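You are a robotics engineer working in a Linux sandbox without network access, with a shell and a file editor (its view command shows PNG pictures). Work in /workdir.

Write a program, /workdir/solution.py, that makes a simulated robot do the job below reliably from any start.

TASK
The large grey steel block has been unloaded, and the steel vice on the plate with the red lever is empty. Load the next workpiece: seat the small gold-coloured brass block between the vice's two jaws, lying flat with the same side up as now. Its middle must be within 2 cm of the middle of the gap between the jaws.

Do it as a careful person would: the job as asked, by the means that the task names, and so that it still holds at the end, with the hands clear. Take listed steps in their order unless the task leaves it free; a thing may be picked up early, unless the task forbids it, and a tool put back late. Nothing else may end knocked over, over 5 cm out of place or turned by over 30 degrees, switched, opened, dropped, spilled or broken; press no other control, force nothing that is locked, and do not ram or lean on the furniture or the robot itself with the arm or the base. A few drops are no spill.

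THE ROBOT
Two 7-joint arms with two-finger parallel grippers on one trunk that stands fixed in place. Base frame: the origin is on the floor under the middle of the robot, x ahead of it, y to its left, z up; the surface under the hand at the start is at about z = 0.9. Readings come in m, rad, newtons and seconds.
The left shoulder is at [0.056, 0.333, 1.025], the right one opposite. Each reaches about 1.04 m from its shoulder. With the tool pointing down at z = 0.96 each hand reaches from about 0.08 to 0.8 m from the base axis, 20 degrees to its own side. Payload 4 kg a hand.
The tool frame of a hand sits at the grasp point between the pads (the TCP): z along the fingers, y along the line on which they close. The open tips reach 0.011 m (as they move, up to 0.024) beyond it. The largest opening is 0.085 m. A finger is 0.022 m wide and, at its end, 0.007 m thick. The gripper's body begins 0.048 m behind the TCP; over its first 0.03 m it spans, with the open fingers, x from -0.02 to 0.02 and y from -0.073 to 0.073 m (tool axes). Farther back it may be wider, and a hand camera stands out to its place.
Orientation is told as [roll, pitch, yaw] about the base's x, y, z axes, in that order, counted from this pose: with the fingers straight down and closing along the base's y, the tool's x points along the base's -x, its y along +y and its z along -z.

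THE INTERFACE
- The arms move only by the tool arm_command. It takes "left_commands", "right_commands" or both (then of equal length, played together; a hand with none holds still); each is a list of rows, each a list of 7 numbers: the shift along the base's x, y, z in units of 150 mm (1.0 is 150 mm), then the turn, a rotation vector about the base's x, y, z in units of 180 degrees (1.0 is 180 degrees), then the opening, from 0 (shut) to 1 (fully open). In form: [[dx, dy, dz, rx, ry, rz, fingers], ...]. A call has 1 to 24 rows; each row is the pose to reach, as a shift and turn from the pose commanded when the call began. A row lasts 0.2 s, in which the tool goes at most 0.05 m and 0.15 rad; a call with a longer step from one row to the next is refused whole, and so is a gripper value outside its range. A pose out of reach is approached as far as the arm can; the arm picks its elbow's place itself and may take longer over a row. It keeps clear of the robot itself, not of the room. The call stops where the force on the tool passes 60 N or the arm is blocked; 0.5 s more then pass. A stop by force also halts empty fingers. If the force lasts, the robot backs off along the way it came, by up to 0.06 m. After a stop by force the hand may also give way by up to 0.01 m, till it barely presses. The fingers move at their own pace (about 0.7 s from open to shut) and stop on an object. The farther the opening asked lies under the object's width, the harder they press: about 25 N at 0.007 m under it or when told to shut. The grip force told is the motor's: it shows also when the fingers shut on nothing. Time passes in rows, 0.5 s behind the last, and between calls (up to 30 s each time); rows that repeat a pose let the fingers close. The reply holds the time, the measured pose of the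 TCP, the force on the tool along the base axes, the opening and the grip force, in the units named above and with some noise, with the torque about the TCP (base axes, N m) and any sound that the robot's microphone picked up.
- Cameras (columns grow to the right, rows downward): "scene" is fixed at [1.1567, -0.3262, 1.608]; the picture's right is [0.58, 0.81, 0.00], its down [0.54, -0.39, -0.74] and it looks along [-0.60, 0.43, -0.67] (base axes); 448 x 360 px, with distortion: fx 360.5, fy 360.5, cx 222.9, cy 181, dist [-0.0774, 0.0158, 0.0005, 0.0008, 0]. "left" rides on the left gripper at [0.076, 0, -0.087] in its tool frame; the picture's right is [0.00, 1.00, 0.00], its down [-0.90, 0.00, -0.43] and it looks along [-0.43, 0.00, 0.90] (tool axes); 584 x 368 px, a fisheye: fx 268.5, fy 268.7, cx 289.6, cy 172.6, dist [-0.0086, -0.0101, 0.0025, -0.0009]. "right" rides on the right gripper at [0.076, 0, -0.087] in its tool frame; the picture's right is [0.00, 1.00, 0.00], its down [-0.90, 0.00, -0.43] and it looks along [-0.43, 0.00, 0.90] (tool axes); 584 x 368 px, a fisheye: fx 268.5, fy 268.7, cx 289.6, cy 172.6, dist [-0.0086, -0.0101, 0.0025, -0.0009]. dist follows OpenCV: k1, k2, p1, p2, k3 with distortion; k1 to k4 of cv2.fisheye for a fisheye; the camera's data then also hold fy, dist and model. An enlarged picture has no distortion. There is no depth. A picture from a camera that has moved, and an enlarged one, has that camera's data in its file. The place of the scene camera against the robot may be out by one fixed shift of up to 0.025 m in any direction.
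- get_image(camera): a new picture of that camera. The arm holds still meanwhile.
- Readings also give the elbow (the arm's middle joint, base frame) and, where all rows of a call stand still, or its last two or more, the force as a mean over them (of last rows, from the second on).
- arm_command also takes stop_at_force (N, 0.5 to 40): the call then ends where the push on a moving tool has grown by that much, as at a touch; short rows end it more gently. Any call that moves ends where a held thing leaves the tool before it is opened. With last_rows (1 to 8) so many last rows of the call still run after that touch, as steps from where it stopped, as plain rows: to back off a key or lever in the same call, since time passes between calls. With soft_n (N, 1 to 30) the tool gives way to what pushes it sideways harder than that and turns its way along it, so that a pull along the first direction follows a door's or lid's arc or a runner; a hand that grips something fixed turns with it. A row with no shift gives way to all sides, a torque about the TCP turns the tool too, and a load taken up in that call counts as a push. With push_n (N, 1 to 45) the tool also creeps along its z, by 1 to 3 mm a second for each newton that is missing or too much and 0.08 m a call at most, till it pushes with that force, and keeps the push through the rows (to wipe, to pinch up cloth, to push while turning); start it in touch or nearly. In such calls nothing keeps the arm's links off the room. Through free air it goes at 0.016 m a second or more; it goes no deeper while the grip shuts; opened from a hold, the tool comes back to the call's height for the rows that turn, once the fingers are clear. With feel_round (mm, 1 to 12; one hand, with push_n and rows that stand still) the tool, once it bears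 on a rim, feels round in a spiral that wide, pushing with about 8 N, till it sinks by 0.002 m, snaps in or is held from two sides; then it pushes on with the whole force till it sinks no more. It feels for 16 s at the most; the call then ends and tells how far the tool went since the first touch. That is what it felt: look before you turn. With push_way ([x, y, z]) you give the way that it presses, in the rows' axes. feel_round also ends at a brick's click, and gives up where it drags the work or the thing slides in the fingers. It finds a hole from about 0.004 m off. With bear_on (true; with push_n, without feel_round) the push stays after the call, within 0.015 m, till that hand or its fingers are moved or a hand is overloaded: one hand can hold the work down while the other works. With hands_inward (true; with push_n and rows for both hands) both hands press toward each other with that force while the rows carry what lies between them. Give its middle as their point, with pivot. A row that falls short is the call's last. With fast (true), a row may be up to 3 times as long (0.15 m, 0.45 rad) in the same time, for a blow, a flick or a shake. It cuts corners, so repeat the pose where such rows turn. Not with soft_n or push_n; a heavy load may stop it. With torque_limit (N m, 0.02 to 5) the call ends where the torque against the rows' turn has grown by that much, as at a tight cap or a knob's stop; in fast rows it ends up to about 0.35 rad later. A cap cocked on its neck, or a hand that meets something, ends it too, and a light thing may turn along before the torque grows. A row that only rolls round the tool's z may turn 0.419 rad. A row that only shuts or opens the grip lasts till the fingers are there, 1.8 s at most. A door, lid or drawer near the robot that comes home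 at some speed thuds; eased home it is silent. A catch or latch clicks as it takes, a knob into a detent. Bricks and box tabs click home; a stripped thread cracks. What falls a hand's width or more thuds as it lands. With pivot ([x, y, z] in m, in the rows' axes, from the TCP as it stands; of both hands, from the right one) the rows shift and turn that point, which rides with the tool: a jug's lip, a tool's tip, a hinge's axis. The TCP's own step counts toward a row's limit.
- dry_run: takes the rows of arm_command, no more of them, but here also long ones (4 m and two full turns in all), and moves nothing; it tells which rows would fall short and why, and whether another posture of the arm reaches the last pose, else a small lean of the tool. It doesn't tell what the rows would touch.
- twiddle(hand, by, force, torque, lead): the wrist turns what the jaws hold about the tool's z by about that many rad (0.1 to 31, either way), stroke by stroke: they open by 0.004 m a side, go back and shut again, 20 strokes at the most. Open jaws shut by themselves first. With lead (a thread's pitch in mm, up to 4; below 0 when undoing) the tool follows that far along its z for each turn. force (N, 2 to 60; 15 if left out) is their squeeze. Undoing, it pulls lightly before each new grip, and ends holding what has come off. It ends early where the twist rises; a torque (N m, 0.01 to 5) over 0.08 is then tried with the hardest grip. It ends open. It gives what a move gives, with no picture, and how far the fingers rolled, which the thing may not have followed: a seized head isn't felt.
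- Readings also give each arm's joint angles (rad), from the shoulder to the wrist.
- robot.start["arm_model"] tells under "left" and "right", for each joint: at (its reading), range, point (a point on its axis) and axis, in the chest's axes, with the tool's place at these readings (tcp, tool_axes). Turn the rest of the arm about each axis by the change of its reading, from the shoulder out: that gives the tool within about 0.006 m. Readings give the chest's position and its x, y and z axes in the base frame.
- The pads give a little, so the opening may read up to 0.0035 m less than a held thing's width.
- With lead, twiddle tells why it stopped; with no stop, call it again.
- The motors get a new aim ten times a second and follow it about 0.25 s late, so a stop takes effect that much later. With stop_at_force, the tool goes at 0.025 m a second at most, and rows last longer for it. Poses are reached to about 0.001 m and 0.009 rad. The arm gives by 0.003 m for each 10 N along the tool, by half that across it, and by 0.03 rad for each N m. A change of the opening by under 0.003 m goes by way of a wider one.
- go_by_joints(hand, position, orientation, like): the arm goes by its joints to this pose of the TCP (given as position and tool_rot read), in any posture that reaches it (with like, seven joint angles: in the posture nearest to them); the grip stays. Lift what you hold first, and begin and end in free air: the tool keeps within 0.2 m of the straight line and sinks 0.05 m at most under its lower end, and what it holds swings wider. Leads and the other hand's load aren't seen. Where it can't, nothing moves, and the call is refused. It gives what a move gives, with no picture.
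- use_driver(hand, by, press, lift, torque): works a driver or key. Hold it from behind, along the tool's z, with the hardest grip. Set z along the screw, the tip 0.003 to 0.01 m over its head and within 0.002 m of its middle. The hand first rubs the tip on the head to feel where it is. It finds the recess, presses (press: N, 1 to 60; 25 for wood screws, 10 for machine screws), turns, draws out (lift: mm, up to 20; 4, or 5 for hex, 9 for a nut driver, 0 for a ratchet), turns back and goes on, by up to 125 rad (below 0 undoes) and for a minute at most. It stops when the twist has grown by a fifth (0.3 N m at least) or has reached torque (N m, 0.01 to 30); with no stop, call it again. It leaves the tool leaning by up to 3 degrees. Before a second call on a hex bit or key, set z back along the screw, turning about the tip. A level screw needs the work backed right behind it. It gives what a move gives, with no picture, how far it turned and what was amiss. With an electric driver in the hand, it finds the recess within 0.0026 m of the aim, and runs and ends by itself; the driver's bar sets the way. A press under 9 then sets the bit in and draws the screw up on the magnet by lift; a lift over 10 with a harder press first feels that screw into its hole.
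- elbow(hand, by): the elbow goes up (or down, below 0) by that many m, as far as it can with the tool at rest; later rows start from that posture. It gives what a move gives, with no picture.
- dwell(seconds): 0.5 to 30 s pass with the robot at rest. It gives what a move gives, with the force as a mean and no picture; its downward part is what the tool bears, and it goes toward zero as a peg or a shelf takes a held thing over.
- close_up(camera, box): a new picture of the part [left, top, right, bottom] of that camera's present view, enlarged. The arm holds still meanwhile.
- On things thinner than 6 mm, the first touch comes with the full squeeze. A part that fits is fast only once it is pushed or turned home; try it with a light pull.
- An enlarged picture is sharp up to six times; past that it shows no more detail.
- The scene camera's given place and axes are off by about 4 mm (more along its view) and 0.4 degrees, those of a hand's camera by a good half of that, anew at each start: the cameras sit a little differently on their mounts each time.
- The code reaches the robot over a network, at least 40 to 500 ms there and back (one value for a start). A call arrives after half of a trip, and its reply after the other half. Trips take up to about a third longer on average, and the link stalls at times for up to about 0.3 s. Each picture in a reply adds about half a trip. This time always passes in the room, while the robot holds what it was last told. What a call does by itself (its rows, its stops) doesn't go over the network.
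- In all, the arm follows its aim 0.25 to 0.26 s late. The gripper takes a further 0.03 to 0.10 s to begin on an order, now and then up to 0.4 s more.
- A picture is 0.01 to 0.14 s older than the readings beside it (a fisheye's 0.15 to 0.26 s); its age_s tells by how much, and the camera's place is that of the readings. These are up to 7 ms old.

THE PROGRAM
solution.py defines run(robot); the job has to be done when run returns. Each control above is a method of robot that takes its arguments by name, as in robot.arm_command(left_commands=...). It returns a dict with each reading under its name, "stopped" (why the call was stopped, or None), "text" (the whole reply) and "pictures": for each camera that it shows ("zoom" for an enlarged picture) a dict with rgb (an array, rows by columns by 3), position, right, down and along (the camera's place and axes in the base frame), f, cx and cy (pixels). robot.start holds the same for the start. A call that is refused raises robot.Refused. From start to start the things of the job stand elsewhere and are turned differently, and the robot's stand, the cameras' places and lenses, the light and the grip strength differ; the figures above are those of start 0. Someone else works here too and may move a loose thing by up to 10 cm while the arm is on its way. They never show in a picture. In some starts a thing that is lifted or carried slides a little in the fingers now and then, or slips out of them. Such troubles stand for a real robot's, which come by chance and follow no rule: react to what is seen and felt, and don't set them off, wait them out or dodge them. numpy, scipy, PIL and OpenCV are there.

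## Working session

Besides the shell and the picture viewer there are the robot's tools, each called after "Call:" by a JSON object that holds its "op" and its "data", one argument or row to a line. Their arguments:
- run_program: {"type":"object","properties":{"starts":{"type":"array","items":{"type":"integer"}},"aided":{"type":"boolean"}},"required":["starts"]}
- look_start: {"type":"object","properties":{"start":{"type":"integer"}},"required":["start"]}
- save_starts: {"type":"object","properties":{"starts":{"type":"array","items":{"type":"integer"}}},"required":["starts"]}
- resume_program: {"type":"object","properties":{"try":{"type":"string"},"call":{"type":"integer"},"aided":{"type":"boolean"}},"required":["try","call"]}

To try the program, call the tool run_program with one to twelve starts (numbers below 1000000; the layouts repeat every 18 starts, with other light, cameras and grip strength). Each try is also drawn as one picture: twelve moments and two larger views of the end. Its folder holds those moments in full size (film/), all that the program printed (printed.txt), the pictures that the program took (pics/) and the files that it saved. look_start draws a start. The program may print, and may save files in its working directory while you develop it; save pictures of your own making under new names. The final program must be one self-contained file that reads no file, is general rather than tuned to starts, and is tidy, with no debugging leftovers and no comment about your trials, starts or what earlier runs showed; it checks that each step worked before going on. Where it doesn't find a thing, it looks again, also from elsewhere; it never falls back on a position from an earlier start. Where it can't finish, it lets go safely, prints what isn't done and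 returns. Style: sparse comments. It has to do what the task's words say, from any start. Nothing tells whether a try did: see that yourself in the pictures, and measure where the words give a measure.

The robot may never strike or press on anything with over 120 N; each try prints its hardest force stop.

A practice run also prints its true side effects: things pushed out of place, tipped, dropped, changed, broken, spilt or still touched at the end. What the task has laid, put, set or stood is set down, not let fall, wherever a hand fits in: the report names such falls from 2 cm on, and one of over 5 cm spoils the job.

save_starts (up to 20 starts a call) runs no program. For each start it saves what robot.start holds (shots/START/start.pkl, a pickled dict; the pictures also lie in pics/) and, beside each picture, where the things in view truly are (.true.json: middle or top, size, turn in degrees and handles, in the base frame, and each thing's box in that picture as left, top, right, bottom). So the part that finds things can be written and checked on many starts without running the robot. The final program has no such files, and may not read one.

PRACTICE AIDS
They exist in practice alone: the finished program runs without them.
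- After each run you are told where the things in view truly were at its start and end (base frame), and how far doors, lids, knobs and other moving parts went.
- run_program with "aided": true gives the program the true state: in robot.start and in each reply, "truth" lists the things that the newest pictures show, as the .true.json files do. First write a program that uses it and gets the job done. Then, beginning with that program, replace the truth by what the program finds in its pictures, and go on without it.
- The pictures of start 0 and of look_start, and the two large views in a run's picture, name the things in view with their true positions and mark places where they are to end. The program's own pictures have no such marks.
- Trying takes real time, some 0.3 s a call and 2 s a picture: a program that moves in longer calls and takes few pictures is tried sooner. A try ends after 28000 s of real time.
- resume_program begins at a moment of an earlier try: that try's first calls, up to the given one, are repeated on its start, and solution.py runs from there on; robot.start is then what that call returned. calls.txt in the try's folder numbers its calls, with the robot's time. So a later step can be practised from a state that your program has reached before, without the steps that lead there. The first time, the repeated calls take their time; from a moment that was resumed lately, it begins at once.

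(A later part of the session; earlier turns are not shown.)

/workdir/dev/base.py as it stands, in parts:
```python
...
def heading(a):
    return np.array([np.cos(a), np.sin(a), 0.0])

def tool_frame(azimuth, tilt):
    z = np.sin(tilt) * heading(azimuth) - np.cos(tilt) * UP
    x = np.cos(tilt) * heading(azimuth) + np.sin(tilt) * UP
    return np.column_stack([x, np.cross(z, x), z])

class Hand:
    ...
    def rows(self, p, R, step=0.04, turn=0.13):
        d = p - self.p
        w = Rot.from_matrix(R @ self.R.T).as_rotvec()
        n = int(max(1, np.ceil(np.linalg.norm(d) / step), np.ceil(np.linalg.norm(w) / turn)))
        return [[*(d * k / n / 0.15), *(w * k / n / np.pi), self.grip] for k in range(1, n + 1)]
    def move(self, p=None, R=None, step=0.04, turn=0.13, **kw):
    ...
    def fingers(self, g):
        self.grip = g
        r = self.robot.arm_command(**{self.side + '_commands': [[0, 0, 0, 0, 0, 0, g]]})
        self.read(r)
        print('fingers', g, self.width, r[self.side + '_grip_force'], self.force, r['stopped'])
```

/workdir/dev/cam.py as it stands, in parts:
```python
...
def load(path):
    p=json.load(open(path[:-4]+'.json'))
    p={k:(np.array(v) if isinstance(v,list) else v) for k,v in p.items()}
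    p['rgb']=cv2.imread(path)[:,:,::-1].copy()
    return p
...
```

View /tmp/a.png

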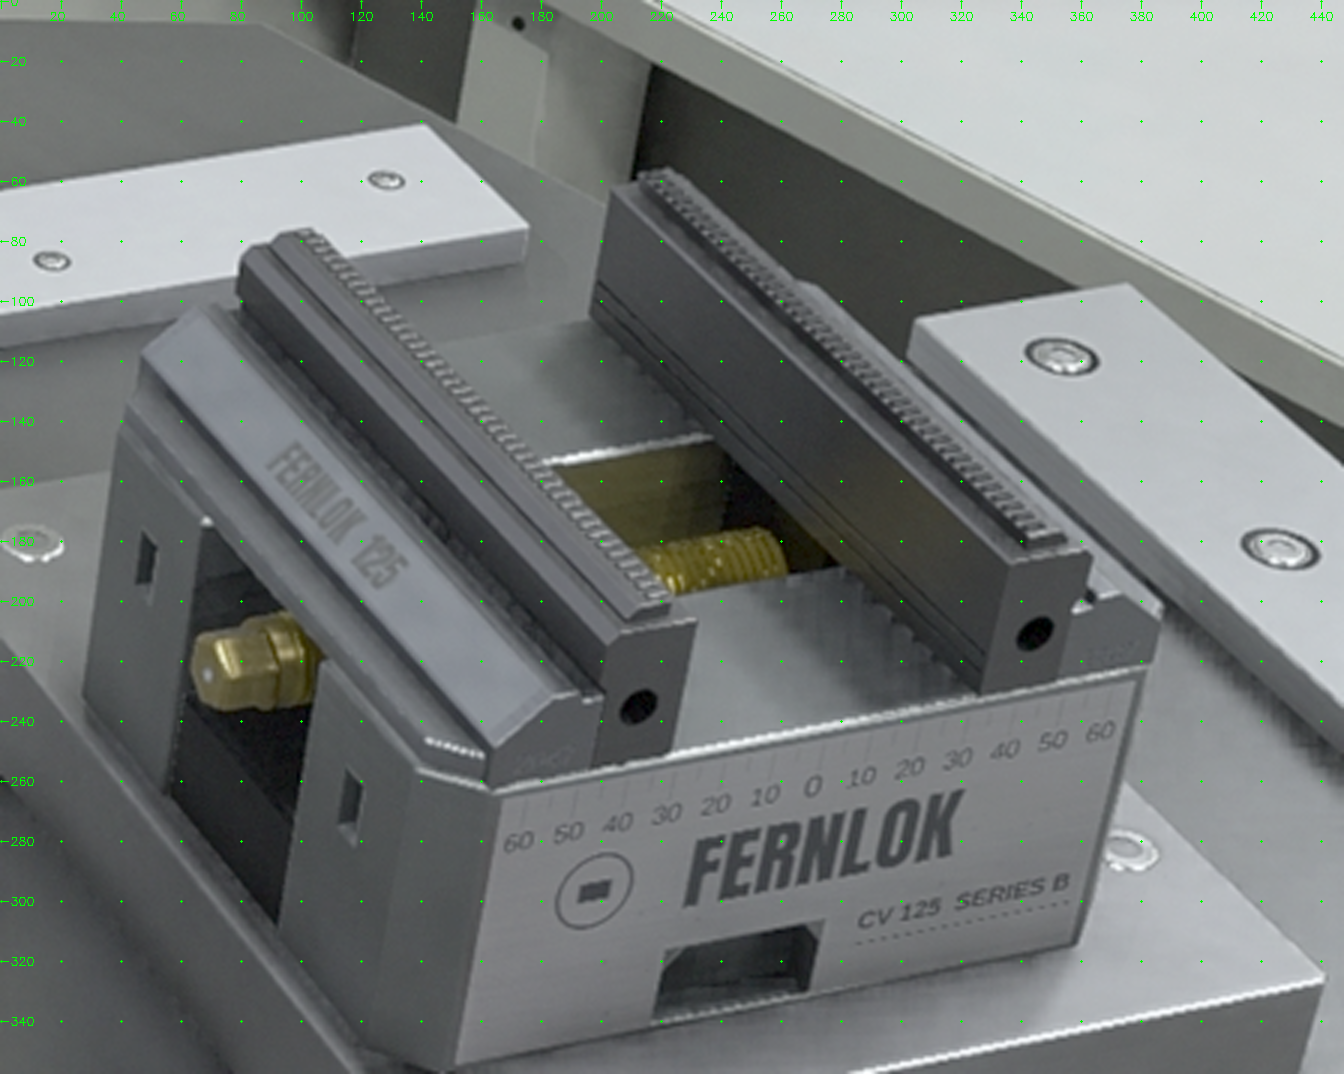

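View /tmp/c.png

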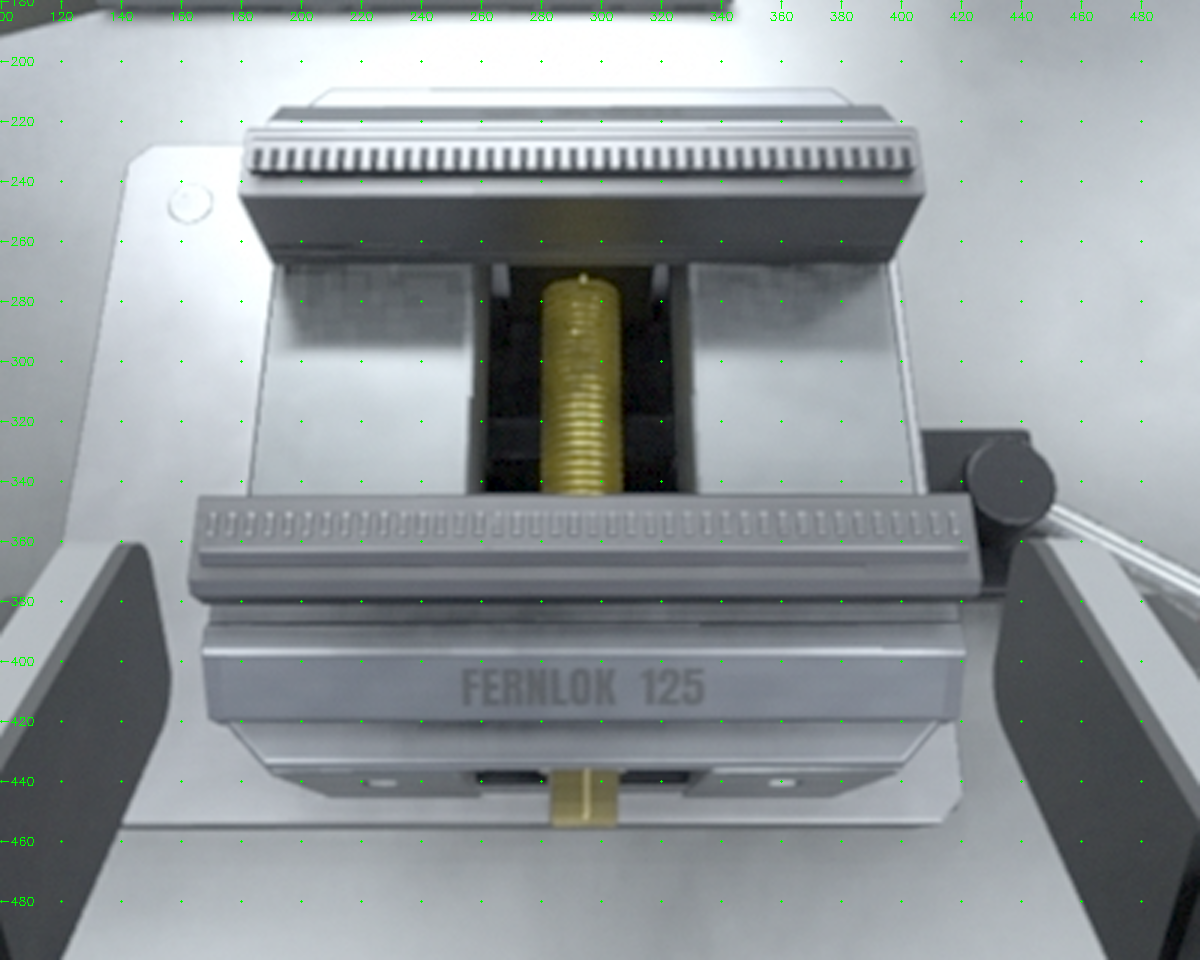

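```bash
cd /workdir/dev; python3 -c "
from cam import *
az=np.radians(-19); n=np.array([np.cos(az),np.sin(az),0]); t=np.array([-np.sin(az),np.cos(az),0]); B=np.array([n,t,[0,0,1]])
def bp(p,uv,c,axis,val):
    d=p['along']+p['right']*(uv[0]-p['cx'])/p['f']+p['down']*(uv[1]-p['cy'])/p['f']
    o=B@(p['position']-c); d=B@d
    return np.round((o+d*(val-o[axis])/d[axis])*1000,1)
p=load('../runs/002_start3/pics/002_zoom.png'); c=np.array([.9,0,0])
for name,uv in [('near inner bottom',(223,251)),('near inner top',(231.5,207)),('near outer top',(203,213)),('near outer bottom',(197,255)),('far inner bottom',(327,231)),('far inner top',(335.5,187)),('far outer top',(362,183)),('tooth top',(343,177)),('holder top',(185,232)),('holder end',(165,248)),('holder bottom',(163,262)),('body bottom',(151,354)),('body bottom far',(358,314)),('body top far',(381,223))]:
    print(name,bp(p,uv,c,1,-0.0625))
p=load('../runs/003_start13/pics/023_zoom.png'); c=np.array([.95,0,0])
for name,uv,z in [('far top in L',(179.5,244.5),1.009),('far top in R',(407.5,244),1.009),('far bottom L',(191,267),.982),('far bottom R',(397,267),.982),('near in L',(166,345),1.009),('near in R',(423,344),1.009),('near out L',(163,378),1.009),('near out R',(426,378),1.009),('slot L',(257.5,268),.982),('slot R',(329,268),.982),('slot L2',(255.5,343),.982),('slot R2',(331.5,343),.982),('bed L',(183,343),.982),('bed R',(407,343),.982),('plate',(140,228),.922),('plate2',(418,454),.922),('hub',(437,340),.94),('teeth',(295,237),1.012),('teeth',(295,229),1.012),('teeth',(295,350),1.012),('teeth',(295,358),1.012),('body far',(295,209),.982),('body near',(295,436),.982),('holder',(295,420),.99)]:
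    print(name,bp(p,uv,c,2,z))
"
```

```text
near inner bottom [-37.5 -62.5 988.3]
near inner top [ -37.6  -62.5 1013.5]
near outer top [ -52.4  -62.5 1013. ]
near outer bottom [-51.4 -62.5 988.9]
far inner bottom [ 18.7 -62.5 988.4]
far inner top [  17.7  -62.5 1014. ]
far outer top [  32.2  -62.5 1013.4]
tooth top [  20.6  -62.5 1019. ]
holder top [ -60.2  -62.5 1003.9]
holder end [-69.5 -62.5 996.7]
holder bottom [-69.2 -62.5 988.6]
body bottom [-66.7 -62.5 933.2]
body bottom far [ 48.6 -62.5 932. ]
body top far [ 48.8 -62.5 987. ]
far top in L [  29.9   61.3 1009. ]
far top in R [  30.5  -64.6 1009. ]
far bottom L [ 30.6  61.1 982. ]
far bottom R [ 30.8 -65.5 982. ]
near in L [ -27.8   61.5 1009. ]
near in R [ -27.2  -65.4 1009. ]
near out L [ -44.2   60.8 1009. ]
near out R [ -44.1  -64.5 1009. ]
slot L [ 29.9  20.3 982. ]
slot R [ 30.  -23.6 982. ]
slot L2 [-18.1  19.8 982. ]
slot R2 [-18.1 -23.1 982. ]
bed L [-18.1  60.7 982. ]
bed R [-18.  -65.8 982. ]
plate [ 99.5 123.2 922. ]
plate2 [-73.5 -82.5 922. ]
hub [ -2.4 -99.3 940. ]
teeth [  33.    -2.4 1012. ]
teeth [  38.2   -2.4 1012. ]
teeth [ -31.2   -2.  1012. ]
teeth [ -35.2   -2.  1012. ]
body far [ 74.  -3. 982.]
body near [-68.   -2.3 982. ]
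holder [-61.   -2.2 990. ]
```

```bash
cd /workdir; sed -i 's/for k in range(1, n + 1)\]/for k in [*range(1, n + 1), n]]/' dev/base.py; cat dev/base.py > solution.py; cat >> solution.py <<'EOF'

def run(robot):
    tr = {t['name']:t for t in robot.start['truth']}
    v = np.array(tr['vice jaws']['top']); b = np.array(tr['brass blank']['centre'])
    az = np.radians(tr['vice jaws']['yaw']+90)
    by = np.radians(tr['brass blank']['yaw'])
    k = np.round((az-by)/(np.pi/2)); ga = by+k*np.pi/2
    ledge = k%2==0
    tilt = np.radians(45 if v[0]<0.92 else 52)
    L, Rh = Hand(robot,'left'), Hand(robot,'right')
    Rh.move([0.33,-0.35,1.22])
    L.move([0.45,0.12,1.2], tool_frame(np.radians(-100),0))
    L.move(None, tool_frame(az,0))
    L.move(b+[0,0,0.12], tool_frame(ga,tilt))
    robot.get_image(camera='left')
    def truth():
        r=robot.get_image(camera='left')
        t=[t for t in r['truth'] if t['name']=='brass blank']
        print('   ', t, L.p)
        return t[0]
    t=truth(); b=np.array(t['centre'])
    h = 0.006 if ledge else 0.009
    L.move(b+[0,0,0.04]); L.move(b+[0,0,h]); L.move(b+[0,0,h])
    L.fingers(0); truth()
    L.move(L.p+[0,0,0.03]); truth()
    n = heading(az)
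    L.move(v-0.2*n+[0,0,0.06], tool_frame(az,tilt)); truth()
    L.move(v+[0,0,0.04], tool_frame(az,tilt)); t=truth()
    for i in range(2):
        off = np.array(t['centre'])-L.p
        L.move(v+[0,0,0.03]-off, tool_frame(az,tilt)); t=truth()
    robot.close_up(camera='left', box=[140,50,440,350])
    r=L.move(L.p-[0,0,0.05], step=0.004, stop_at_force=6); print(r['text']); truth()
    print(robot.dwell(seconds=0.6)['left_contact_force'])
    L.fingers(0.9); truth()
    L.move(L.p-0.05*L.R[:,2]); truth()
    robot.close_up(camera='left', box=[140,20,440,320])
    L.move(L.p-0.15*n+[0,0,0.05]); truth()
EOF
```

```text
(no output)
```

Call:
{"op": "run_program", "data": {
  "starts": [7,13],
  "aided": true
}}

```text
start 7: the program ran to its end; ended at 52 s after 32 calls; force stops 3, the hardest at 60 N; side effects: none; picture: runs/004_start7/film.png
truly, at the start (base frame, m): brass blank middle [0.483, 0.178, 0.915], turned -23.0 degrees; vice jaws top [0.9, 0.0, 1.012], turned -109.0 degrees; large grey steel block middle [0.33, 0.3, 0.983], turned -90.0 degrees; red T-handle vice wrench middle [0.549, -0.191, 0.912], turned -85.0 degrees; swarf curl middle [0.52, -0.31, 0.909], turned -99.0 degrees; swarf tin middle [0.54, -0.31, 0.925], turned -90.0 degrees; swarf curl middle [0.533, -0.313, 0.909], turned -93.0 degrees; swarf curl middle [0.547, -0.31, 0.909], turned -87.0 degrees; blue shop rag middle [0.572, 0.368, 0.901]
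truly, at the end (base frame, m): brass blank middle [0.483, 0.178, 0.915], turned -23.0 degrees; vice jaws top [0.9, 0.0, 1.012], turned -109.0 degrees; front vice jaw middle [0.86, 0.014, 0.996], slid to 0.0004 (shut -0.012, open 0.022); brass vice spindle middle [0.897, 0.001, 0.969], turned to -65.0 degrees (shut -3960.0, open 2160.0); steel centring vice middle [0.9, 0.0, 0.945], turned -109.0 degrees; back vice jaw middle [0.94, -0.014, 0.996], slid to 0.0004 (shut -0.012, open 0.022); red plate lock lever middle [0.831, -0.126, 0.923], turned to 0.0 degrees (shut 0.0, open 60.0); blue shop rag middle [0.572, 0.368, 0.901]; red T-handle vice wrench middle [0.549, -0.191, 0.912], turned -85.0 degrees; swarf curl middle [0.52, -0.31, 0.909], turned -99.0 degrees; swarf tin middle [0.54, -0.31, 0.925], turned -90.0 degrees; swarf curl middle [0.533, -0.313, 0.909], turned -93.0 degrees; swarf curl middle [0.547, -0.31, 0.909], turned -87.0 degrees; large grey steel block middle [0.33, 0.3, 0.983], turned -90.0 degrees; paint brush middle [0.53, -0.5, 0.908], turned -82.0 degrees
truly, parts that move: front vice jaw slides from -12 (shut) to 22 (open) mm: 0.4 at the start, 0.4 to 0.4 on the way, 0.4 at the end; brass vice spindle turns from -3960 (shut) to 2160 (open) degrees: -65 at the start, -65 to -65 on the way, -65 at the end; back vice jaw slides from -12 (shut) to 22 (open) mm: 0.4 at the start, 0.4 to 0.4 on the way, 0.4 at the end; red plate lock lever turns from 0 (shut) to 60 (open) degrees: 0 at the start, 0 to 0 on the way, 0 at the end
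 err [-0.417  0.178 -0.127] 0.005 q [ 3.061 -1.117  1.637  0.998  1.621  1.122 -0.682] elbow [0.4345 0.3451 1.2145] F [ 0.2  0.8 -1. ] w 0.0 None
    [{'name': 'brass blank', 'centre': [0.483, 0.178, 0.915], 'size': [0.06, 0.05, 0.03], 'yaw': -23.0, 'tilt': 0, 'foot_top_z': [0.9, 0.93]}] [0.8209 0.0271 1.0601]
left move [0.821 0.027 1.01 ] err [-0.0007 -0.004   0.0078] 0.012 q [ 3.037 -1.159  1.679  1.1    1.688  1.054 -0.777] elbow [0.4399 0.3589 1.1984] F [-0.3  0.3 -0.2] w 0.0 None
t: 41.2
left_position: [0.8202, 0.0231, 1.0179]
left_tool_rot: [-0.009, 0.796, 2.803]
left_contact_force: [-0.3, 0.3, -0.2]
left_moment: [0.01, 0.01, -0.02]
left_grip_width: 0.0
left_grip_force: 16.9
left_joint angles: [3.037, -1.159, 1.679, 1.1, 1.688, 1.054, -0.777]
left_elbow: [0.4399, 0.3589, 1.1984]
right_position: [0.3298, -0.3509, 1.2198]
right_tool_rot: [0.002, 0.0, 0.0]
right_contact_force: [0.1, -0.9, -0.2]
right_moment: [-0.05, 0.01, 0.01]
right_grip_width: 0.0851
right_grip_force: 0.1
right_joint angles: [0.923, -0.154, 0.812, 1.393, 0.115, 1.854, 3.056]
right_elbow: [0.0285, -0.3786, 1.4407]
left joints allow a turn about the tool's z of: [3.84, -2.269]
the left upper arm leant on something, up to 31 N
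chest position: [0.0003, -0.0006, 1.025]
chest axes: [[1.0, 0.0, 0.0], [0.0, 1.0, 0.0008], [0.0, -0.0008, 1.0]]
hardest press of base, trunk or arm so far: 31 N
stops so far: 3, the hardest at 60 N
    [{'name': 'brass blank', 'centre': [0.483, 0.178, 0.915], 'size': [0.06, 0.05, 0.03], 'yaw': -23.0, 'tilt': 0, 'foot_top_z': [0.9, 0.93]}] [0.8202 0.0231 1.0179]
[0.5, 0.0, 0.0]
fingers 0.9 0.0766 0.0 [-0.5  0.6 -0.1] None
    [{'name': 'brass blank', 'centre': [0.483, 0.178, 0.915], 'size': [0.06, 0.05, 0.03], 'yaw': -23.0, 'tilt': 0, 'foot_top_z': [0.9, 0.93]}] [0.8197 0.0225 1.0181]
left move [0.786 0.034 1.053] err [ 0.0013  0.0056 -0.0082] 0.009 q [ 2.965 -1.089  1.642  1.222  1.655  1.091 -0.84 ] elbow [0.4249 0.3826 1.2291] F [-0.5  0.1 -0.1] w 0.0766 None
    [{'name': 'brass blank', 'centre': [0.483, 0.178, 0.915], 'size': [0.06, 0.05, 0.03], 'yaw': -23.0, 'tilt': 0, 'foot_top_z': [0.9, 0.93]}] [0.7871 0.0396 1.0448]
left move [0.645 0.088 1.095] err [ 0.0004 -0.0008 -0.0001] 0.004 q [ 2.686 -0.871  1.45   1.677  1.543  1.162 -1.089] elbow [0.3487 0.4595 1.3028] F [ 0.   0.7 -0.1] w 0.0766 None
    [{'name': 'brass blank', 'centre': [0.483, 0.178, 0.915], 'size': [0.06, 0.05, 0.03], 'yaw': -23.0, 'tilt': 0, 'foot_top_z': [0.9, 0.93]}] [0.6457 0.0876 1.0947]

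start 13: the program ran to its end; ended at 33 s after 32 calls; force stops 0; side effects: blank tipped; picture: runs/004_start13/film.png
truly, at the start (base frame, m): brass blank middle [0.562, 0.078, 0.915], turned -112.0 degrees; vice jaws top [0.95, 0.0, 1.012], turned -109.0 degrees; large grey steel block middle [0.38, 0.3, 0.983], turned -90.0 degrees; red T-handle vice wrench middle [0.599, -0.108, 0.912], turned -85.0 degrees; swarf tin middle [0.59, -0.227, 0.925], turned -90.0 degrees
truly, at the end (base frame, m): brass blank middle [0.947, 0.007, 1.012], turned -109.0 degrees; vice jaws top [0.95, 0.0, 1.012], turned -109.0 degrees; front vice jaw middle [0.91, 0.014, 0.996], slid to 0.0004 (shut -0.012, open 0.022); brass vice spindle middle [0.947, 0.001, 0.969], turned to -65.0 degrees (shut -3960.0, open 2160.0); steel centring vice middle [0.95, 0.0, 0.945], turned -109.0 degrees; back vice jaw middle [0.99, -0.014, 0.996], slid to 0.0004 (shut -0.012, open 0.022); red plate lock lever middle [0.881, -0.126, 0.923], turned to 0.0 degrees (shut 0.0, open 60.0); red T-handle vice wrench middle [0.599, -0.108, 0.912], turned -85.0 degrees; blue shop rag middle [0.622, 0.368, 0.901]; swarf tin middle [0.59, -0.227, 0.925], turned -90.0 degrees; swarf curl middle [0.597, -0.227, 0.909], turned -87.0 degrees; paint brush middle [0.58, -0.417, 0.908], turned -82.0 degrees; swarf curl middle [0.583, -0.23, 0.909], turned -93.0 degrees; swarf curl middle [0.57, -0.227, 0.909], turned -99.0 degrees
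truly, parts that move: front vice jaw slides from -12 (shut) to 22 (open) mm: 0.4 at the start, 0.4 to 0.4 on the way, 0.4 at the end; red plate lock lever turns from 0 (shut) to 60 (open) degrees: 0 at the start, 0 to 0 on the way, 0 at the end; brass vice spindle turns from -3960 (shut) to 2160 (open) degrees: -65 at the start, -65 to -65 on the way, -65 at the end; back vice jaw slides from -12 (shut) to 22 (open) mm: 0.4 at the start, 0.4 to 0.4 on the way, 0.4 at the end
left move [0.947 0.008 0.994] err [-0.0014  0.0003  0.032 ] 0.02 q [ 0.342  1.239 -0.208  0.138  0.243  0.899 -0.054] elbow [0.4351 0.2028 1.1629] F [ 0.9  0.6 -4.4] w 0.0597 stopped in row 3 (left hand): the force on the tool changed by as much as was asked; the commanded pose now lies on the row's line, as far along as the tool got
t: 26.5
left_position: [0.9454, 0.0088, 1.0259]
left_tool_rot: [-0.002, 0.871, 2.813]
left_contact_force: [0.9, 0.6, -4.4]
left_moment: [-0.09, 0.09, -0.01]
left_grip_width: 0.0597
left_grip_force: 25.5
left_joint angles: [0.342, 1.239, -0.208, 0.138, 0.243, 0.899, -0.054]
left_elbow: [0.4351, 0.2028, 1.1629]
right_position: [0.3317, -0.35, 1.2195]
right_tool_rot: [0.0, 0.0, 0.0]
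right_contact_force: [0.9, -0.9, -0.1]
right_moment: [-0.04, 0.0, -0.02]
right_grip_width: 0.0853
right_grip_force: 0.0
right_joint angles: [0.951, -0.154, 0.838, 1.391, 0.119, 1.852, 3.054]
right_elbow: [0.0291, -0.3859, 1.4417]
left joints allow a turn about the tool's z of: [3.142, -2.967]
the left upper arm leant on something, up to 60 N
chest position: [0.0, -0.0001, 1.0247]
chest axes: [[1.0, 0.0, -0.0001], [0.0, 1.0, 0.0], [0.0001, 0.0, 1.0]]
hardest press of base, trunk or arm so far: 61 N
stops so far: 2
stopped in row 3 (left hand): the force on the tool changed by as much as was asked; the commanded pose now lies on the row's line, as far along as the tool got
    [{'name': 'brass blank', 'centre': [0.946, 0.008, 1.022], 'size': [0.06, 0.05, 0.03], 'yaw': -108.0, 'tilt': 20, 'foot_top_z': [0.999, 1.044]}] [0.9454 0.0088 1.0259]
[1.4, -0.9, -3.6]
fingers 0.9 0.0769 0.1 [-0.8  0.4 -1.1] None
    [{'name': 'brass blank', 'centre': [0.947, 0.007, 1.012], 'size': [0.06, 0.05, 0.03], 'yaw': -109.0, 'tilt': 39, 'foot_top_z': [0.985, 1.04]}] [0.9454 0.0084 1.0268]
left move [0.909 0.02  1.059] err [0.0007 0.0007 0.0032] 0.009 q [ 0.311  0.988 -0.182  0.599  0.269  0.677 -0.141] elbow [0.3963 0.2285 1.2563] F [-0.2 -0.2  0. ] w 0.0769 None
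    [{'name': 'brass blank', 'centre': [0.947, 0.007, 1.012], 'size': [0.06, 0.05, 0.03], 'yaw': -109.0, 'tilt': 39, 'foot_top_z': [0.985, 1.04]}] [0.9094 0.0212 1.0617]
left move [0.768 0.07  1.112] err [ 0.0024  0.0015 -0.    ] 0.0 q [ 0.274  0.534 -0.148  1.306  0.278  0.424 -0.239] elbow [0.2677 0.2756 1.3844] F [-0.6 -0.5 -0.4] w 0.0769 None
    [{'name': 'brass blank', 'centre': [0.947, 0.007, 1.012], 'size': [0.06, 0.05, 0.03], 'yaw': -109.0, 'tilt': 39, 'foot_top_z': [0.985, 1.04]}] [0.77   0.0715 1.1117]
```

```bash
cd /workdir; grep -E "^(left|right) move|^fingers|^    \[" runs/004_start13/printed.txt | cut -c1-330 | sed "s/'size.*03\], //" | head -28; echo; grep -E "^(left|right) move|^fingers" runs/004_start7/printed.txt | cut -c1-330 | head -10
```

```text
right move [ 0.33 -0.35  1.22] err [ 0.0013  0.0001 -0.0003] 0.0 q [ 0.953 -0.155  0.838  1.393  0.119  1.852  3.053] elbow [ 0.0328 -0.3847  1.4414] F [-0.5  0.2  0.5] w 0.0853 None
left move [0.45 0.12 1.2 ] err [ 0.0015 -0.0016 -0.0012] 0.005 q [ 0.574  0.349  0.14   0.939 -0.047  1.861  1.288] elbow [0.1854 0.2553 1.4217] F [-0.1 -1.1 -0.2] w 0.0853 None
left move [0.452 0.118 1.199] err [-0.0014  0.0023  0.0013] 0.007 q [ 0.728  0.346  0.414  0.956 -0.141  1.862 -0.042] elbow [0.1718 0.238  1.422 ] F [-0.5 -0.8 -0.2] w 0.0853 None
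left move [0.562 0.078 1.035] err [ 0.      0.0002 -0.0014] 0.006 q [ 0.977  0.22   0.536  2.117  0.166 -0.072 -0.3  ] elbow [0.1169 0.2545 1.4352] F [-0.5  0.6  0.4] w 0.0853 None
    [{'name': 'brass blank', 'centre': [0.562, 0.078, 0.915], 'yaw': -112.0, 'tilt': 0, 'foot_top_z': [0.9, 0.93]}] [0.562  0.0782 1.0336]
left move [0.562 0.078 0.955] err [ 0.0011 -0.0016  0.0003] 0.0 q [ 0.899  0.405  0.476  2.225  0.147 -0.356 -0.33 ] elbow [0.1684 0.2001 1.4122] F [-0.8 -0.2  0.4] w 0.0853 None
left move [0.562 0.078 0.924] err [-0.0009  0.0001  0.0023] 0.001 q [ 0.878  0.483  0.459  2.262  0.134 -0.471 -0.339] elbow [0.1929 0.179  1.3999] F [0.2 0.5 0. ] w 0.0853 None
left move [0.562 0.078 0.924] err [-0.0001  0.0001 -0.0004] 0.001 q [ 0.873  0.49   0.456  2.262  0.138 -0.476 -0.34 ] elbow [0.1933 0.1817 1.396 ] F [-0.3 -0.2 -0.8] w 0.0853 None
fingers 0 0.0597 26.3 [-0.1  0.8  0.5] None
    [{'name': 'brass blank', 'centre': [0.562, 0.078, 0.915], 'yaw': -112.0, 'tilt': 0, 'foot_top_z': [0.9, 0.93]}] [0.5619 0.0781 0.9234]
left move [0.562 0.078 0.953] err [ 0.0002  0.0022 -0.0003] 0.003 q [ 0.88   0.405  0.463  2.234  0.148 -0.367 -0.323] elbow [0.1721 0.2052 1.4111] F [-1.6 -0.1 -8.1] w 0.0597 None
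    [{'name': 'brass blank', 'centre': [0.562, 0.08, 0.945], 'yaw': -112.0, 'tilt': 0, 'foot_top_z': [0.93, 0.96]}] [0.5621 0.0803 0.9531]
left move [0.761 0.065 1.072] err [-0.0002 -0.0014 -0.0021] 0.002 q [ 0.319  0.545 -0.093  1.436  0.321  0.264 -0.312] elbow [0.2667 0.2668 1.3855] F [-0.5 -0.1 -7.8] w 0.0597 None
    [{'name': 'brass blank', 'centre': [0.761, 0.064, 1.062], 'yaw': -109.0, 'tilt': 0, 'foot_top_z': [1.046, 1.077]}] [0.7607 0.0637 1.0699]
left move [0.95  0.    1.052] err [-0.0059  0.0022 -0.0152] 0.018 q [ 0.344  1.216 -0.211  0.171  0.248  0.869 -0.063] elbow [0.4333 0.2004 1.1751] F [-1.6 -0.5 -2.9] w 0.0597 None
    [{'name': 'brass blank', 'centre': [0.944, 0.002, 1.029], 'yaw': -109.0, 'tilt': 3, 'foot_top_z': [1.013, 1.045]}] [0.9441 0.0022 1.0368]
left move [0.95 0.   1.05] err [-0.0041  0.0029 -0.018 ] 0.024 q [ 0.349  1.246 -0.211  0.113  0.244  0.902 -0.051] elbow [0.4348 0.1994 1.1596] F [ 1.5 -1.1 -3.5] w 0.0597 stopped in row 2 (left hand): the arm was blocked (upper arm on something outside); the commanded pose is now the measured one
    [{'name': 'brass blank', 'centre': [0.946, 0.003, 1.025], 'yaw': -109.0, 'tilt': 6, 'foot_top_z': [1.007, 1.042]}] [0.946  0.0031 1.0318]
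left move [0.95  0.    1.049] err [-0.0032  0.0084 -0.0049] 0.02 q [ 0.349  1.253 -0.204  0.063  0.244  0.939 -0.042] elbow [0.4363 0.1991 1.1572] F [ 1.3  0.3 -6.1] w 0.0597 stopped in row 1 (left hand): the arm was blocked (upper arm on something outside); the commanded pose is now the measured one
    [{'name': 'brass blank', 'centre': [0.946, 0.009, 1.036], 'yaw': -109.0, 'tilt': 5, 'foot_top_z': [1.019, 1.054]}] [0.9468 0.0085 1.0439]
left move [0.947 0.008 0.994] err [-0.0014  0.0003  0.032 ] 0.02 q [ 0.342  1.239 -0.208  0.138  0.243  0.899 -0.054] elbow [0.4351 0.2028 1.1629] F [ 0.9  0.6 -4.4] w 0.0597 stopped in row 3 (left hand): the force on the tool changed by as much as was asked; the commanded pose now lies on the row's line, as far along as the too
    [{'name': 'brass blank', 'centre': [0.946, 0.008, 1.022], 'yaw': -108.0, 'tilt': 20, 'foot_top_z': [0.999, 1.044]}] [0.9454 0.0088 1.0259]
fingers 0.9 0.0769 0.1 [-0.8  0.4 -1.1] None
    [{'name': 'brass blank', 'centre': [0.947, 0.007, 1.012], 'yaw': -109.0, 'tilt': 39, 'foot_top_z': [0.985, 1.04]}] [0.9454 0.0084 1.0268]
left move [0.909 0.02  1.059] err [0.0007 0.0007 0.0032] 0.009 q [ 0.311  0.988 -0.182  0.599  0.269  0.677 -0.141] elbow [0.3963 0.2285 1.2563] F [-0.2 -0.2  0. ] w 0.0769 None
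    [{'name': 'brass blank', 'centre': [0.947, 0.007, 1.012], 'yaw': -109.0, 'tilt': 39, 'foot_top_z': [0.985, 1.04]}] [0.9094 0.0212 1.0617]
left move [0.768 0.07  1.112] err [ 0.0024  0.0015 -0.    ] 0.0 q [ 0.274  0.534 -0.148  1.306  0.278  0.424 -0.239] elbow [0.2677 0.2756 1.3844] F [-0.6 -0.5 -0.4] w 0.0769 None
    [{'name': 'brass blank', 'centre': [0.947, 0.007, 1.012], 'yaw': -109.0, 'tilt': 39, 'foot_top_z': [0.985, 1.04]}] [0.77   0.0715 1.1117]

right move [ 0.33 -0.35  1.22] err [0.0006 0.0001 0.0001] 0.0 q [ 0.923 -0.152  0.815  1.391  0.115  1.854  3.06 ] elbow [ 0.0285 -0.3786  1.4407] F [ 0.4  0.2 -0.2] w 0.0851 None
left move [0.45 0.12 1.2 ] err [ 0.0004 -0.0009  0.0004] 0.002 q [ 0.564  0.342  0.126  0.944 -0.044  1.857  1.286] elbow [0.1831 0.2594 1.4205] F [-0.5 -0.7  0.1] w 0.085 None
left move [0.45  0.119 1.2  ] err [-0.0002  0.0009 -0.0003] 0.003 q [ 0.719  0.347  0.4    0.953 -0.14   1.866 -0.052] elbow [0.1744 0.2386 1.4207] F [ 0.1 -0.4  0. ] w 0.085 None
left move [0.483 0.178 1.035] err [ 0.0001  0.0003 -0.0002] 0.005 q [ 0.977 -0.077  0.658  2.29  -0.187  0.129  0.278] elbow [0.051  0.3565 1.4447] F [-0.2  0.3 -1.1] w 0.085 None
left move [0.483 0.178 0.955] err [ 0.0045 -0.0003  0.0294] 0.004 q [ 2.218 -0.182  1.862  2.393 -0.766 -0.127  0.925] elbow [0.1135 0.3774 1.4422] F [-0.3  1.2  0.8] w 0.085 stopped in row 2 (left hand): the force on the tool passed its limit at 60 N (the readings are from after the stop); the commanded pose is now the measured
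left move [0.483 0.178 0.921] err [0.0072 0.0029 0.0538] 0.027 q [ 2.332 -0.197  1.997  2.381 -0.785 -0.112  0.955] elbow [0.122  0.3749 1.438 ] F [0.5 0.  0.1] w 0.085 stopped in row 2 (left hand): the force on the tool passed its limit at 60 N (the readings are from after the stop); the commanded pose is now the measured one
left move [0.483 0.178 0.921] err [0.0158 0.0017 0.0412] 0.011 q [ 2.429 -0.265  2.077  2.37  -0.805 -0.162  0.995] elbow [0.1487 0.3871 1.4327] F [0.4 0.3 0.7] w 0.085 stopped in row 3 (left hand): the force on the tool passed its limit at 60 N (the readings are from after the stop); the commanded pose is now the measured one
fingers 0 0.0 16.7 [ 0.2 -0.6  0.1] None
left move [0.499 0.18  0.992] err [ 0.0001 -0.0001  0.0003] 0.0 q [ 2.346 -0.127  2.065  2.323 -0.82   0.009  0.979] elbow [0.1021 0.3552 1.4447] F [0.2 0.1 0.3] w 0.0 None
left move [0.711 0.065 1.072] err [ 0.0012  0.0003 -0.0007] 0.007 q [ 3.061 -0.553  2.414  1.47   0.855  0.567 -0.668] elbow [0.2784 0.3321 1.387 ] F [ 0.7 -0.1 -0.7] w 0.0 None
```

View /workdir/runs/004_start13/film.png

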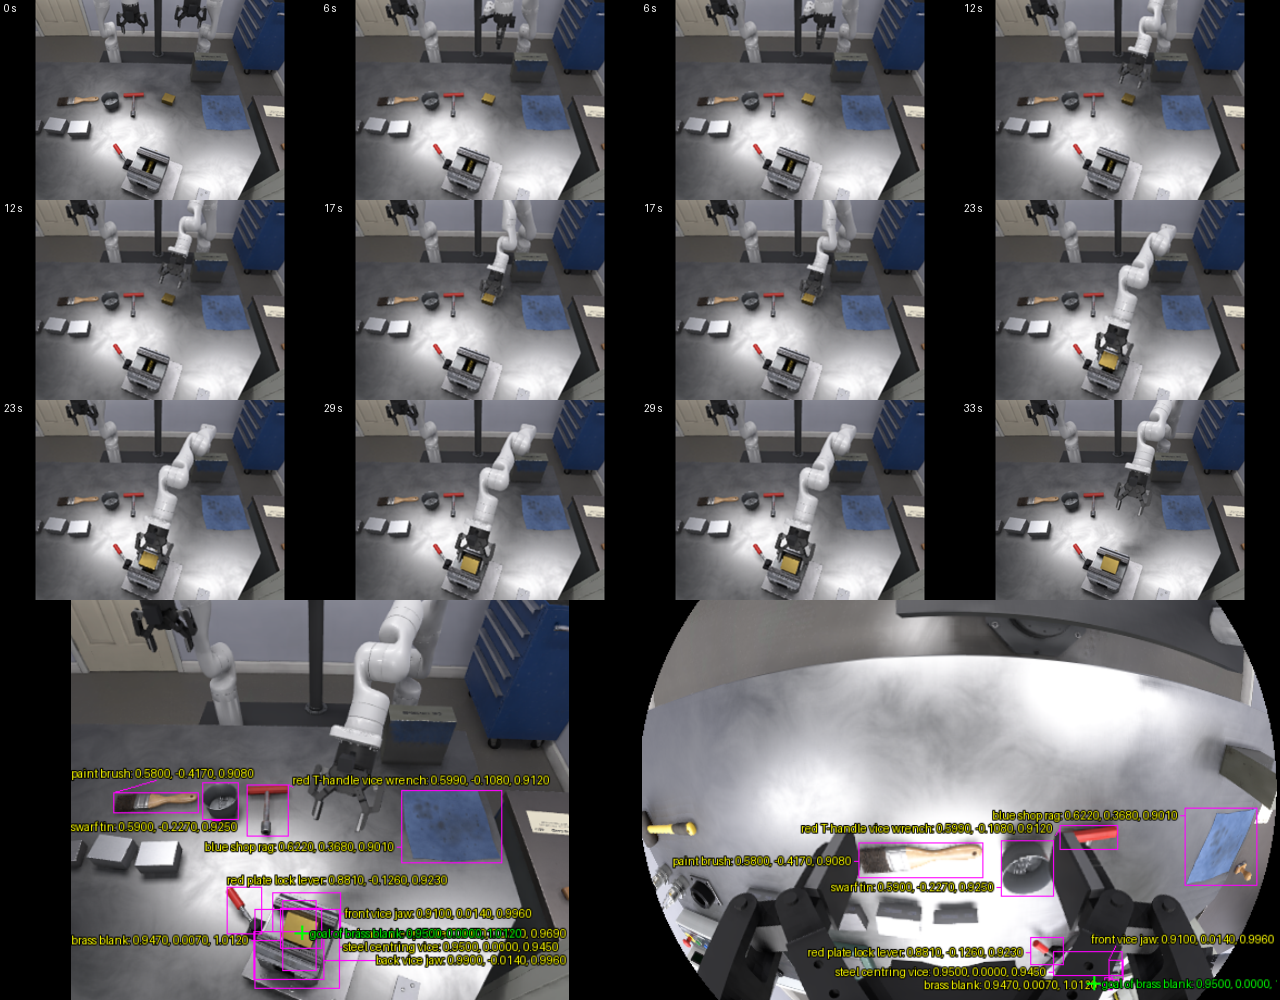

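```bash
cd /workdir; cat dev/base.py > solution.py; cat >> solution.py <<'EOF'

def run(robot):
    tr = {t['name']:t for t in robot.start['truth']}
    v = np.array(tr['vice jaws']['top']); b = np.array(tr['brass blank']['centre'])
    az = np.radians(tr['vice jaws']['yaw']+90)
    ga = np.radians(tr['brass blank']['yaw'])
    tilt = np.radians(60)
    L, Rh = Hand(robot,'left'), Hand(robot,'right')
    Rh.move([0.33,-0.35,1.22])
    L.move([0.5,0.12,1.2], tool_frame(np.radians(-100),0))
    L.move(None, tool_frame(ga,0))
    L.move(b+[0,0,0.22], tool_frame(ga,tilt))
    def truth():
        r=robot.get_image(camera='left')
        t=[t for t in r['truth'] if t['name']=='brass blank'][0]
        print('   T', t['centre'],t['yaw'],t['tilt'],t['foot_top_z'], L.p)
        return t
    L.move(b+[0,0,0.08])
    t=truth(); b=np.array(t['centre'])
    h = 0.008
    L.move(b+[0,0,0.04]); L.move(b+[0,0,h]); L.move(b+[0,0,h])
    L.fingers(0); truth()
    L.move(L.p+[0,0,0.15]); truth()
    n = heading(az)
    L.move(v-0.16*n+[0,0,0.06], tool_frame(az,tilt)); truth()
    L.move(v+[0,0,0.05], tool_frame(az,tilt)); t=truth()
    for du in (0,0.0012,0.0024,-0.0012,-0.0024):
        for i in range(2):
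            off = np.array(t['centre'])-L.p
            L.move(v+[0,0,0.024]-off+du*n, tool_frame(az,tilt)); t=truth()
        robot.close_up(camera='left', box=[140,50,440,350])
        r=L.move(L.p-[0,0,0.02], step=0.002, stop_at_force=5); truth()
        print('du',du,'u',(L.p-v)@n, robot.dwell(seconds=0.6)['left_contact_force'])
        robot.close_up(camera='left', box=[140,50,440,350])
        L.fingers(0.8); t=truth()
        if t['tilt']>3 or du==-0.0024: break
        L.fingers(0); L.move(L.p+[0,0,0.012]); t=truth()
    L.move(L.p-0.05*L.R[:,2]); truth()
    robot.close_up(camera='left', box=[140,20,440,320])
    L.move(L.p-0.15*n+[0,0,0.05]); truth()
EOF
```

```text
(no output)
```

Call:
{"op": "run_program", "data": {
  "starts": [16],
  "aided": true
}}

```text
start 16: the program ran to its end; ended at 57 s after 61 calls; force stops 0; side effects: blank tipped; picture: runs/005_start16/film.png
truly, at the start (base frame, m): brass blank middle [0.718, -0.044, 0.915], turned -77.0 degrees; vice jaws top [0.9, 0.0, 1.012], turned -109.0 degrees; large grey steel block middle [0.33, 0.3, 0.983], turned -90.0 degrees; red T-handle vice wrench middle [0.549, -0.176, 0.912], turned -85.0 degrees; blue shop rag middle [0.572, 0.368, 0.901]; swarf tin middle [0.54, -0.295, 0.925], turned -90.0 degrees
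truly, at the end (base frame, m): brass blank middle [0.908, -0.003, 1.015], turned -19.0 degrees; vice jaws top [0.9, 0.0, 1.012], turned -109.0 degrees; front vice jaw middle [0.86, 0.014, 0.996], slid to 0.0004 (shut -0.012, open 0.022); brass vice spindle middle [0.897, 0.001, 0.969], turned to -65.0 degrees (shut -3960.0, open 2160.0); steel centring vice middle [0.9, 0.0, 0.945], turned -109.0 degrees; back vice jaw middle [0.94, -0.014, 0.996], slid to 0.0004 (shut -0.012, open 0.022); red plate lock lever middle [0.831, -0.126, 0.923], turned to 0.0 degrees (shut 0.0, open 60.0); swarf curl middle [0.52, -0.295, 0.909], turned -99.0 degrees; red T-handle vice wrench middle [0.549, -0.176, 0.912], turned -85.0 degrees; swarf tin middle [0.54, -0.295, 0.925], turned -90.0 degrees; swarf curl middle [0.533, -0.298, 0.909], turned -93.0 degrees; paint brush middle [0.53, -0.485, 0.908], turned -82.0 degrees; blue shop rag middle [0.572, 0.368, 0.901]
truly, parts that move: front vice jaw slides from -12 (shut) to 22 (open) mm: 0.4 at the start, 0.4 to 0.4 on the way, 0.4 at the end; brass vice spindle turns from -3960 (shut) to 2160 (open) degrees: -65 at the start, -65 to -65 on the way, -65 at the end; red plate lock lever turns from 0 (shut) to 60 (open) degrees: 0 at the start, 0 to 0 on the way, 0 at the end; back vice jaw slides from -12 (shut) to 22 (open) mm: 0.4 at the start, 0.4 to 0.4 on the way, 0.4 at the end
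644  0.969 -1.115  0.365  0.668] elbow [0.3432 0.1267 1.2627] F [-0.5  0.7 -2.3] w 0.0506 stopped in row 10 (left hand): the force on the tool changed by as much as was asked; the commanded pose now lies on the row's line, as far along as the tool got
   T [0.901, -0.001, 1.027] -20.0 0 [1.012, 1.042] [ 9.0030e-01 -5.0000e-04  1.0357e+00]
du 0.0012 u 0.0004464396499083422 [-1.0, 0.6, -4.2]
fingers 0.8 0.0684 0.1 [-0.4  0.3  0.1] None
   T [0.901, -0.001, 1.027] -20.0 0 [1.012, 1.042] [ 9.007e-01 -1.000e-03  1.035e+00]
fingers 0 0.0512 35.6 [-1.1 -0.3  0.1] None
left move [ 9.010e-01 -1.000e-03  1.047e+00] err [0.0003 0.0005 0.0012] 0.003 q [ 0.648  0.962  0.682  0.942 -1.084  0.405  0.613] elbow [0.3401 0.1264 1.2615] F [-0.5 -0.2 -7.2] w 0.0512 None
   T [0.901, -0.001, 1.04] -20.0 0 [1.025, 1.055] [ 9.009e-01 -4.000e-04  1.048e+00]
left move [ 0.902 -0.     1.044] err [-0.0006 -0.0009 -0.0004] 0.005 q [ 0.656  0.97   0.691  0.941 -1.079  0.4    0.593] elbow [0.3417 0.1232 1.2568] F [-0.4  0.8 -7.8] w 0.0512 None
   T [0.902, -0.001, 1.036] -19.0 0 [1.021, 1.051] [ 0.9016 -0.0011  1.0436]
left move [ 9.020e-01 -1.000e-03  1.044e+00] err [ 0.0003 -0.0003 -0.0001] 0.005 q [ 0.646  0.97   0.682  0.935 -1.08   0.407  0.607] elbow [0.3442 0.1247 1.2599] F [-0.8 -0.3 -6.9] w 0.0512 None
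   T [0.903, -0.001, 1.036] -20.0 0 [1.021, 1.051] [ 0.9022 -0.0012  1.0435]
left move [ 9.020e-01 -1.000e-03  1.024e+00] err [0.0002 0.     0.0139] 0.01 q [ 0.641  0.969  0.648  0.955 -1.096  0.37   0.642] elbow [0.3438 0.1231 1.2612] F [ 1.8 -0.4 -3.5] w 0.0512 stopped in row 7 (left hand): the force on the tool changed by as much as was asked; the commanded pose now lies on the row's line, as far along as the tool got
   T [0.903, -0.001, 1.03] -20.0 0 [1.015, 1.045] [ 0.9024 -0.0012  1.0374]
du 0.0024 u 0.0026599263667869085 [0.8, -1.2, -4.3]
fingers 0.8 0.0682 0.0 [ 0.1  0.1 -0.1] None
   T [0.908, -0.003, 1.015] -19.0 38 [0.985, 1.046] [ 9.0180e-01 -1.0000e-03  1.0358e+00]
left move [0.861 0.013 1.061] err [0.0001 0.0003 0.0003] 0.001 q [ 0.661  0.827  0.581  1.143 -1.098  0.318  0.749] elbow [0.3105 0.1413 1.3077] F [-0.3 -0.7  0.1] w 0.0682 None
   T [0.908, -0.003, 1.015] -19.0 38 [0.985, 1.046] [0.8611 0.0137 1.0612]
left move [0.719 0.063 1.111] err [-0.0013  0.0002  0.0013] 0.001 q [ 0.688  0.41   0.393  1.66  -1.091  0.101  0.958] elbow [0.1938 0.2296 1.4125] F [-0.2 -1.1 -0.4] w 0.0682 None
   T [0.908, -0.003, 1.015] -19.0 38 [0.985, 1.046] [0.718  0.0627 1.1125]
```

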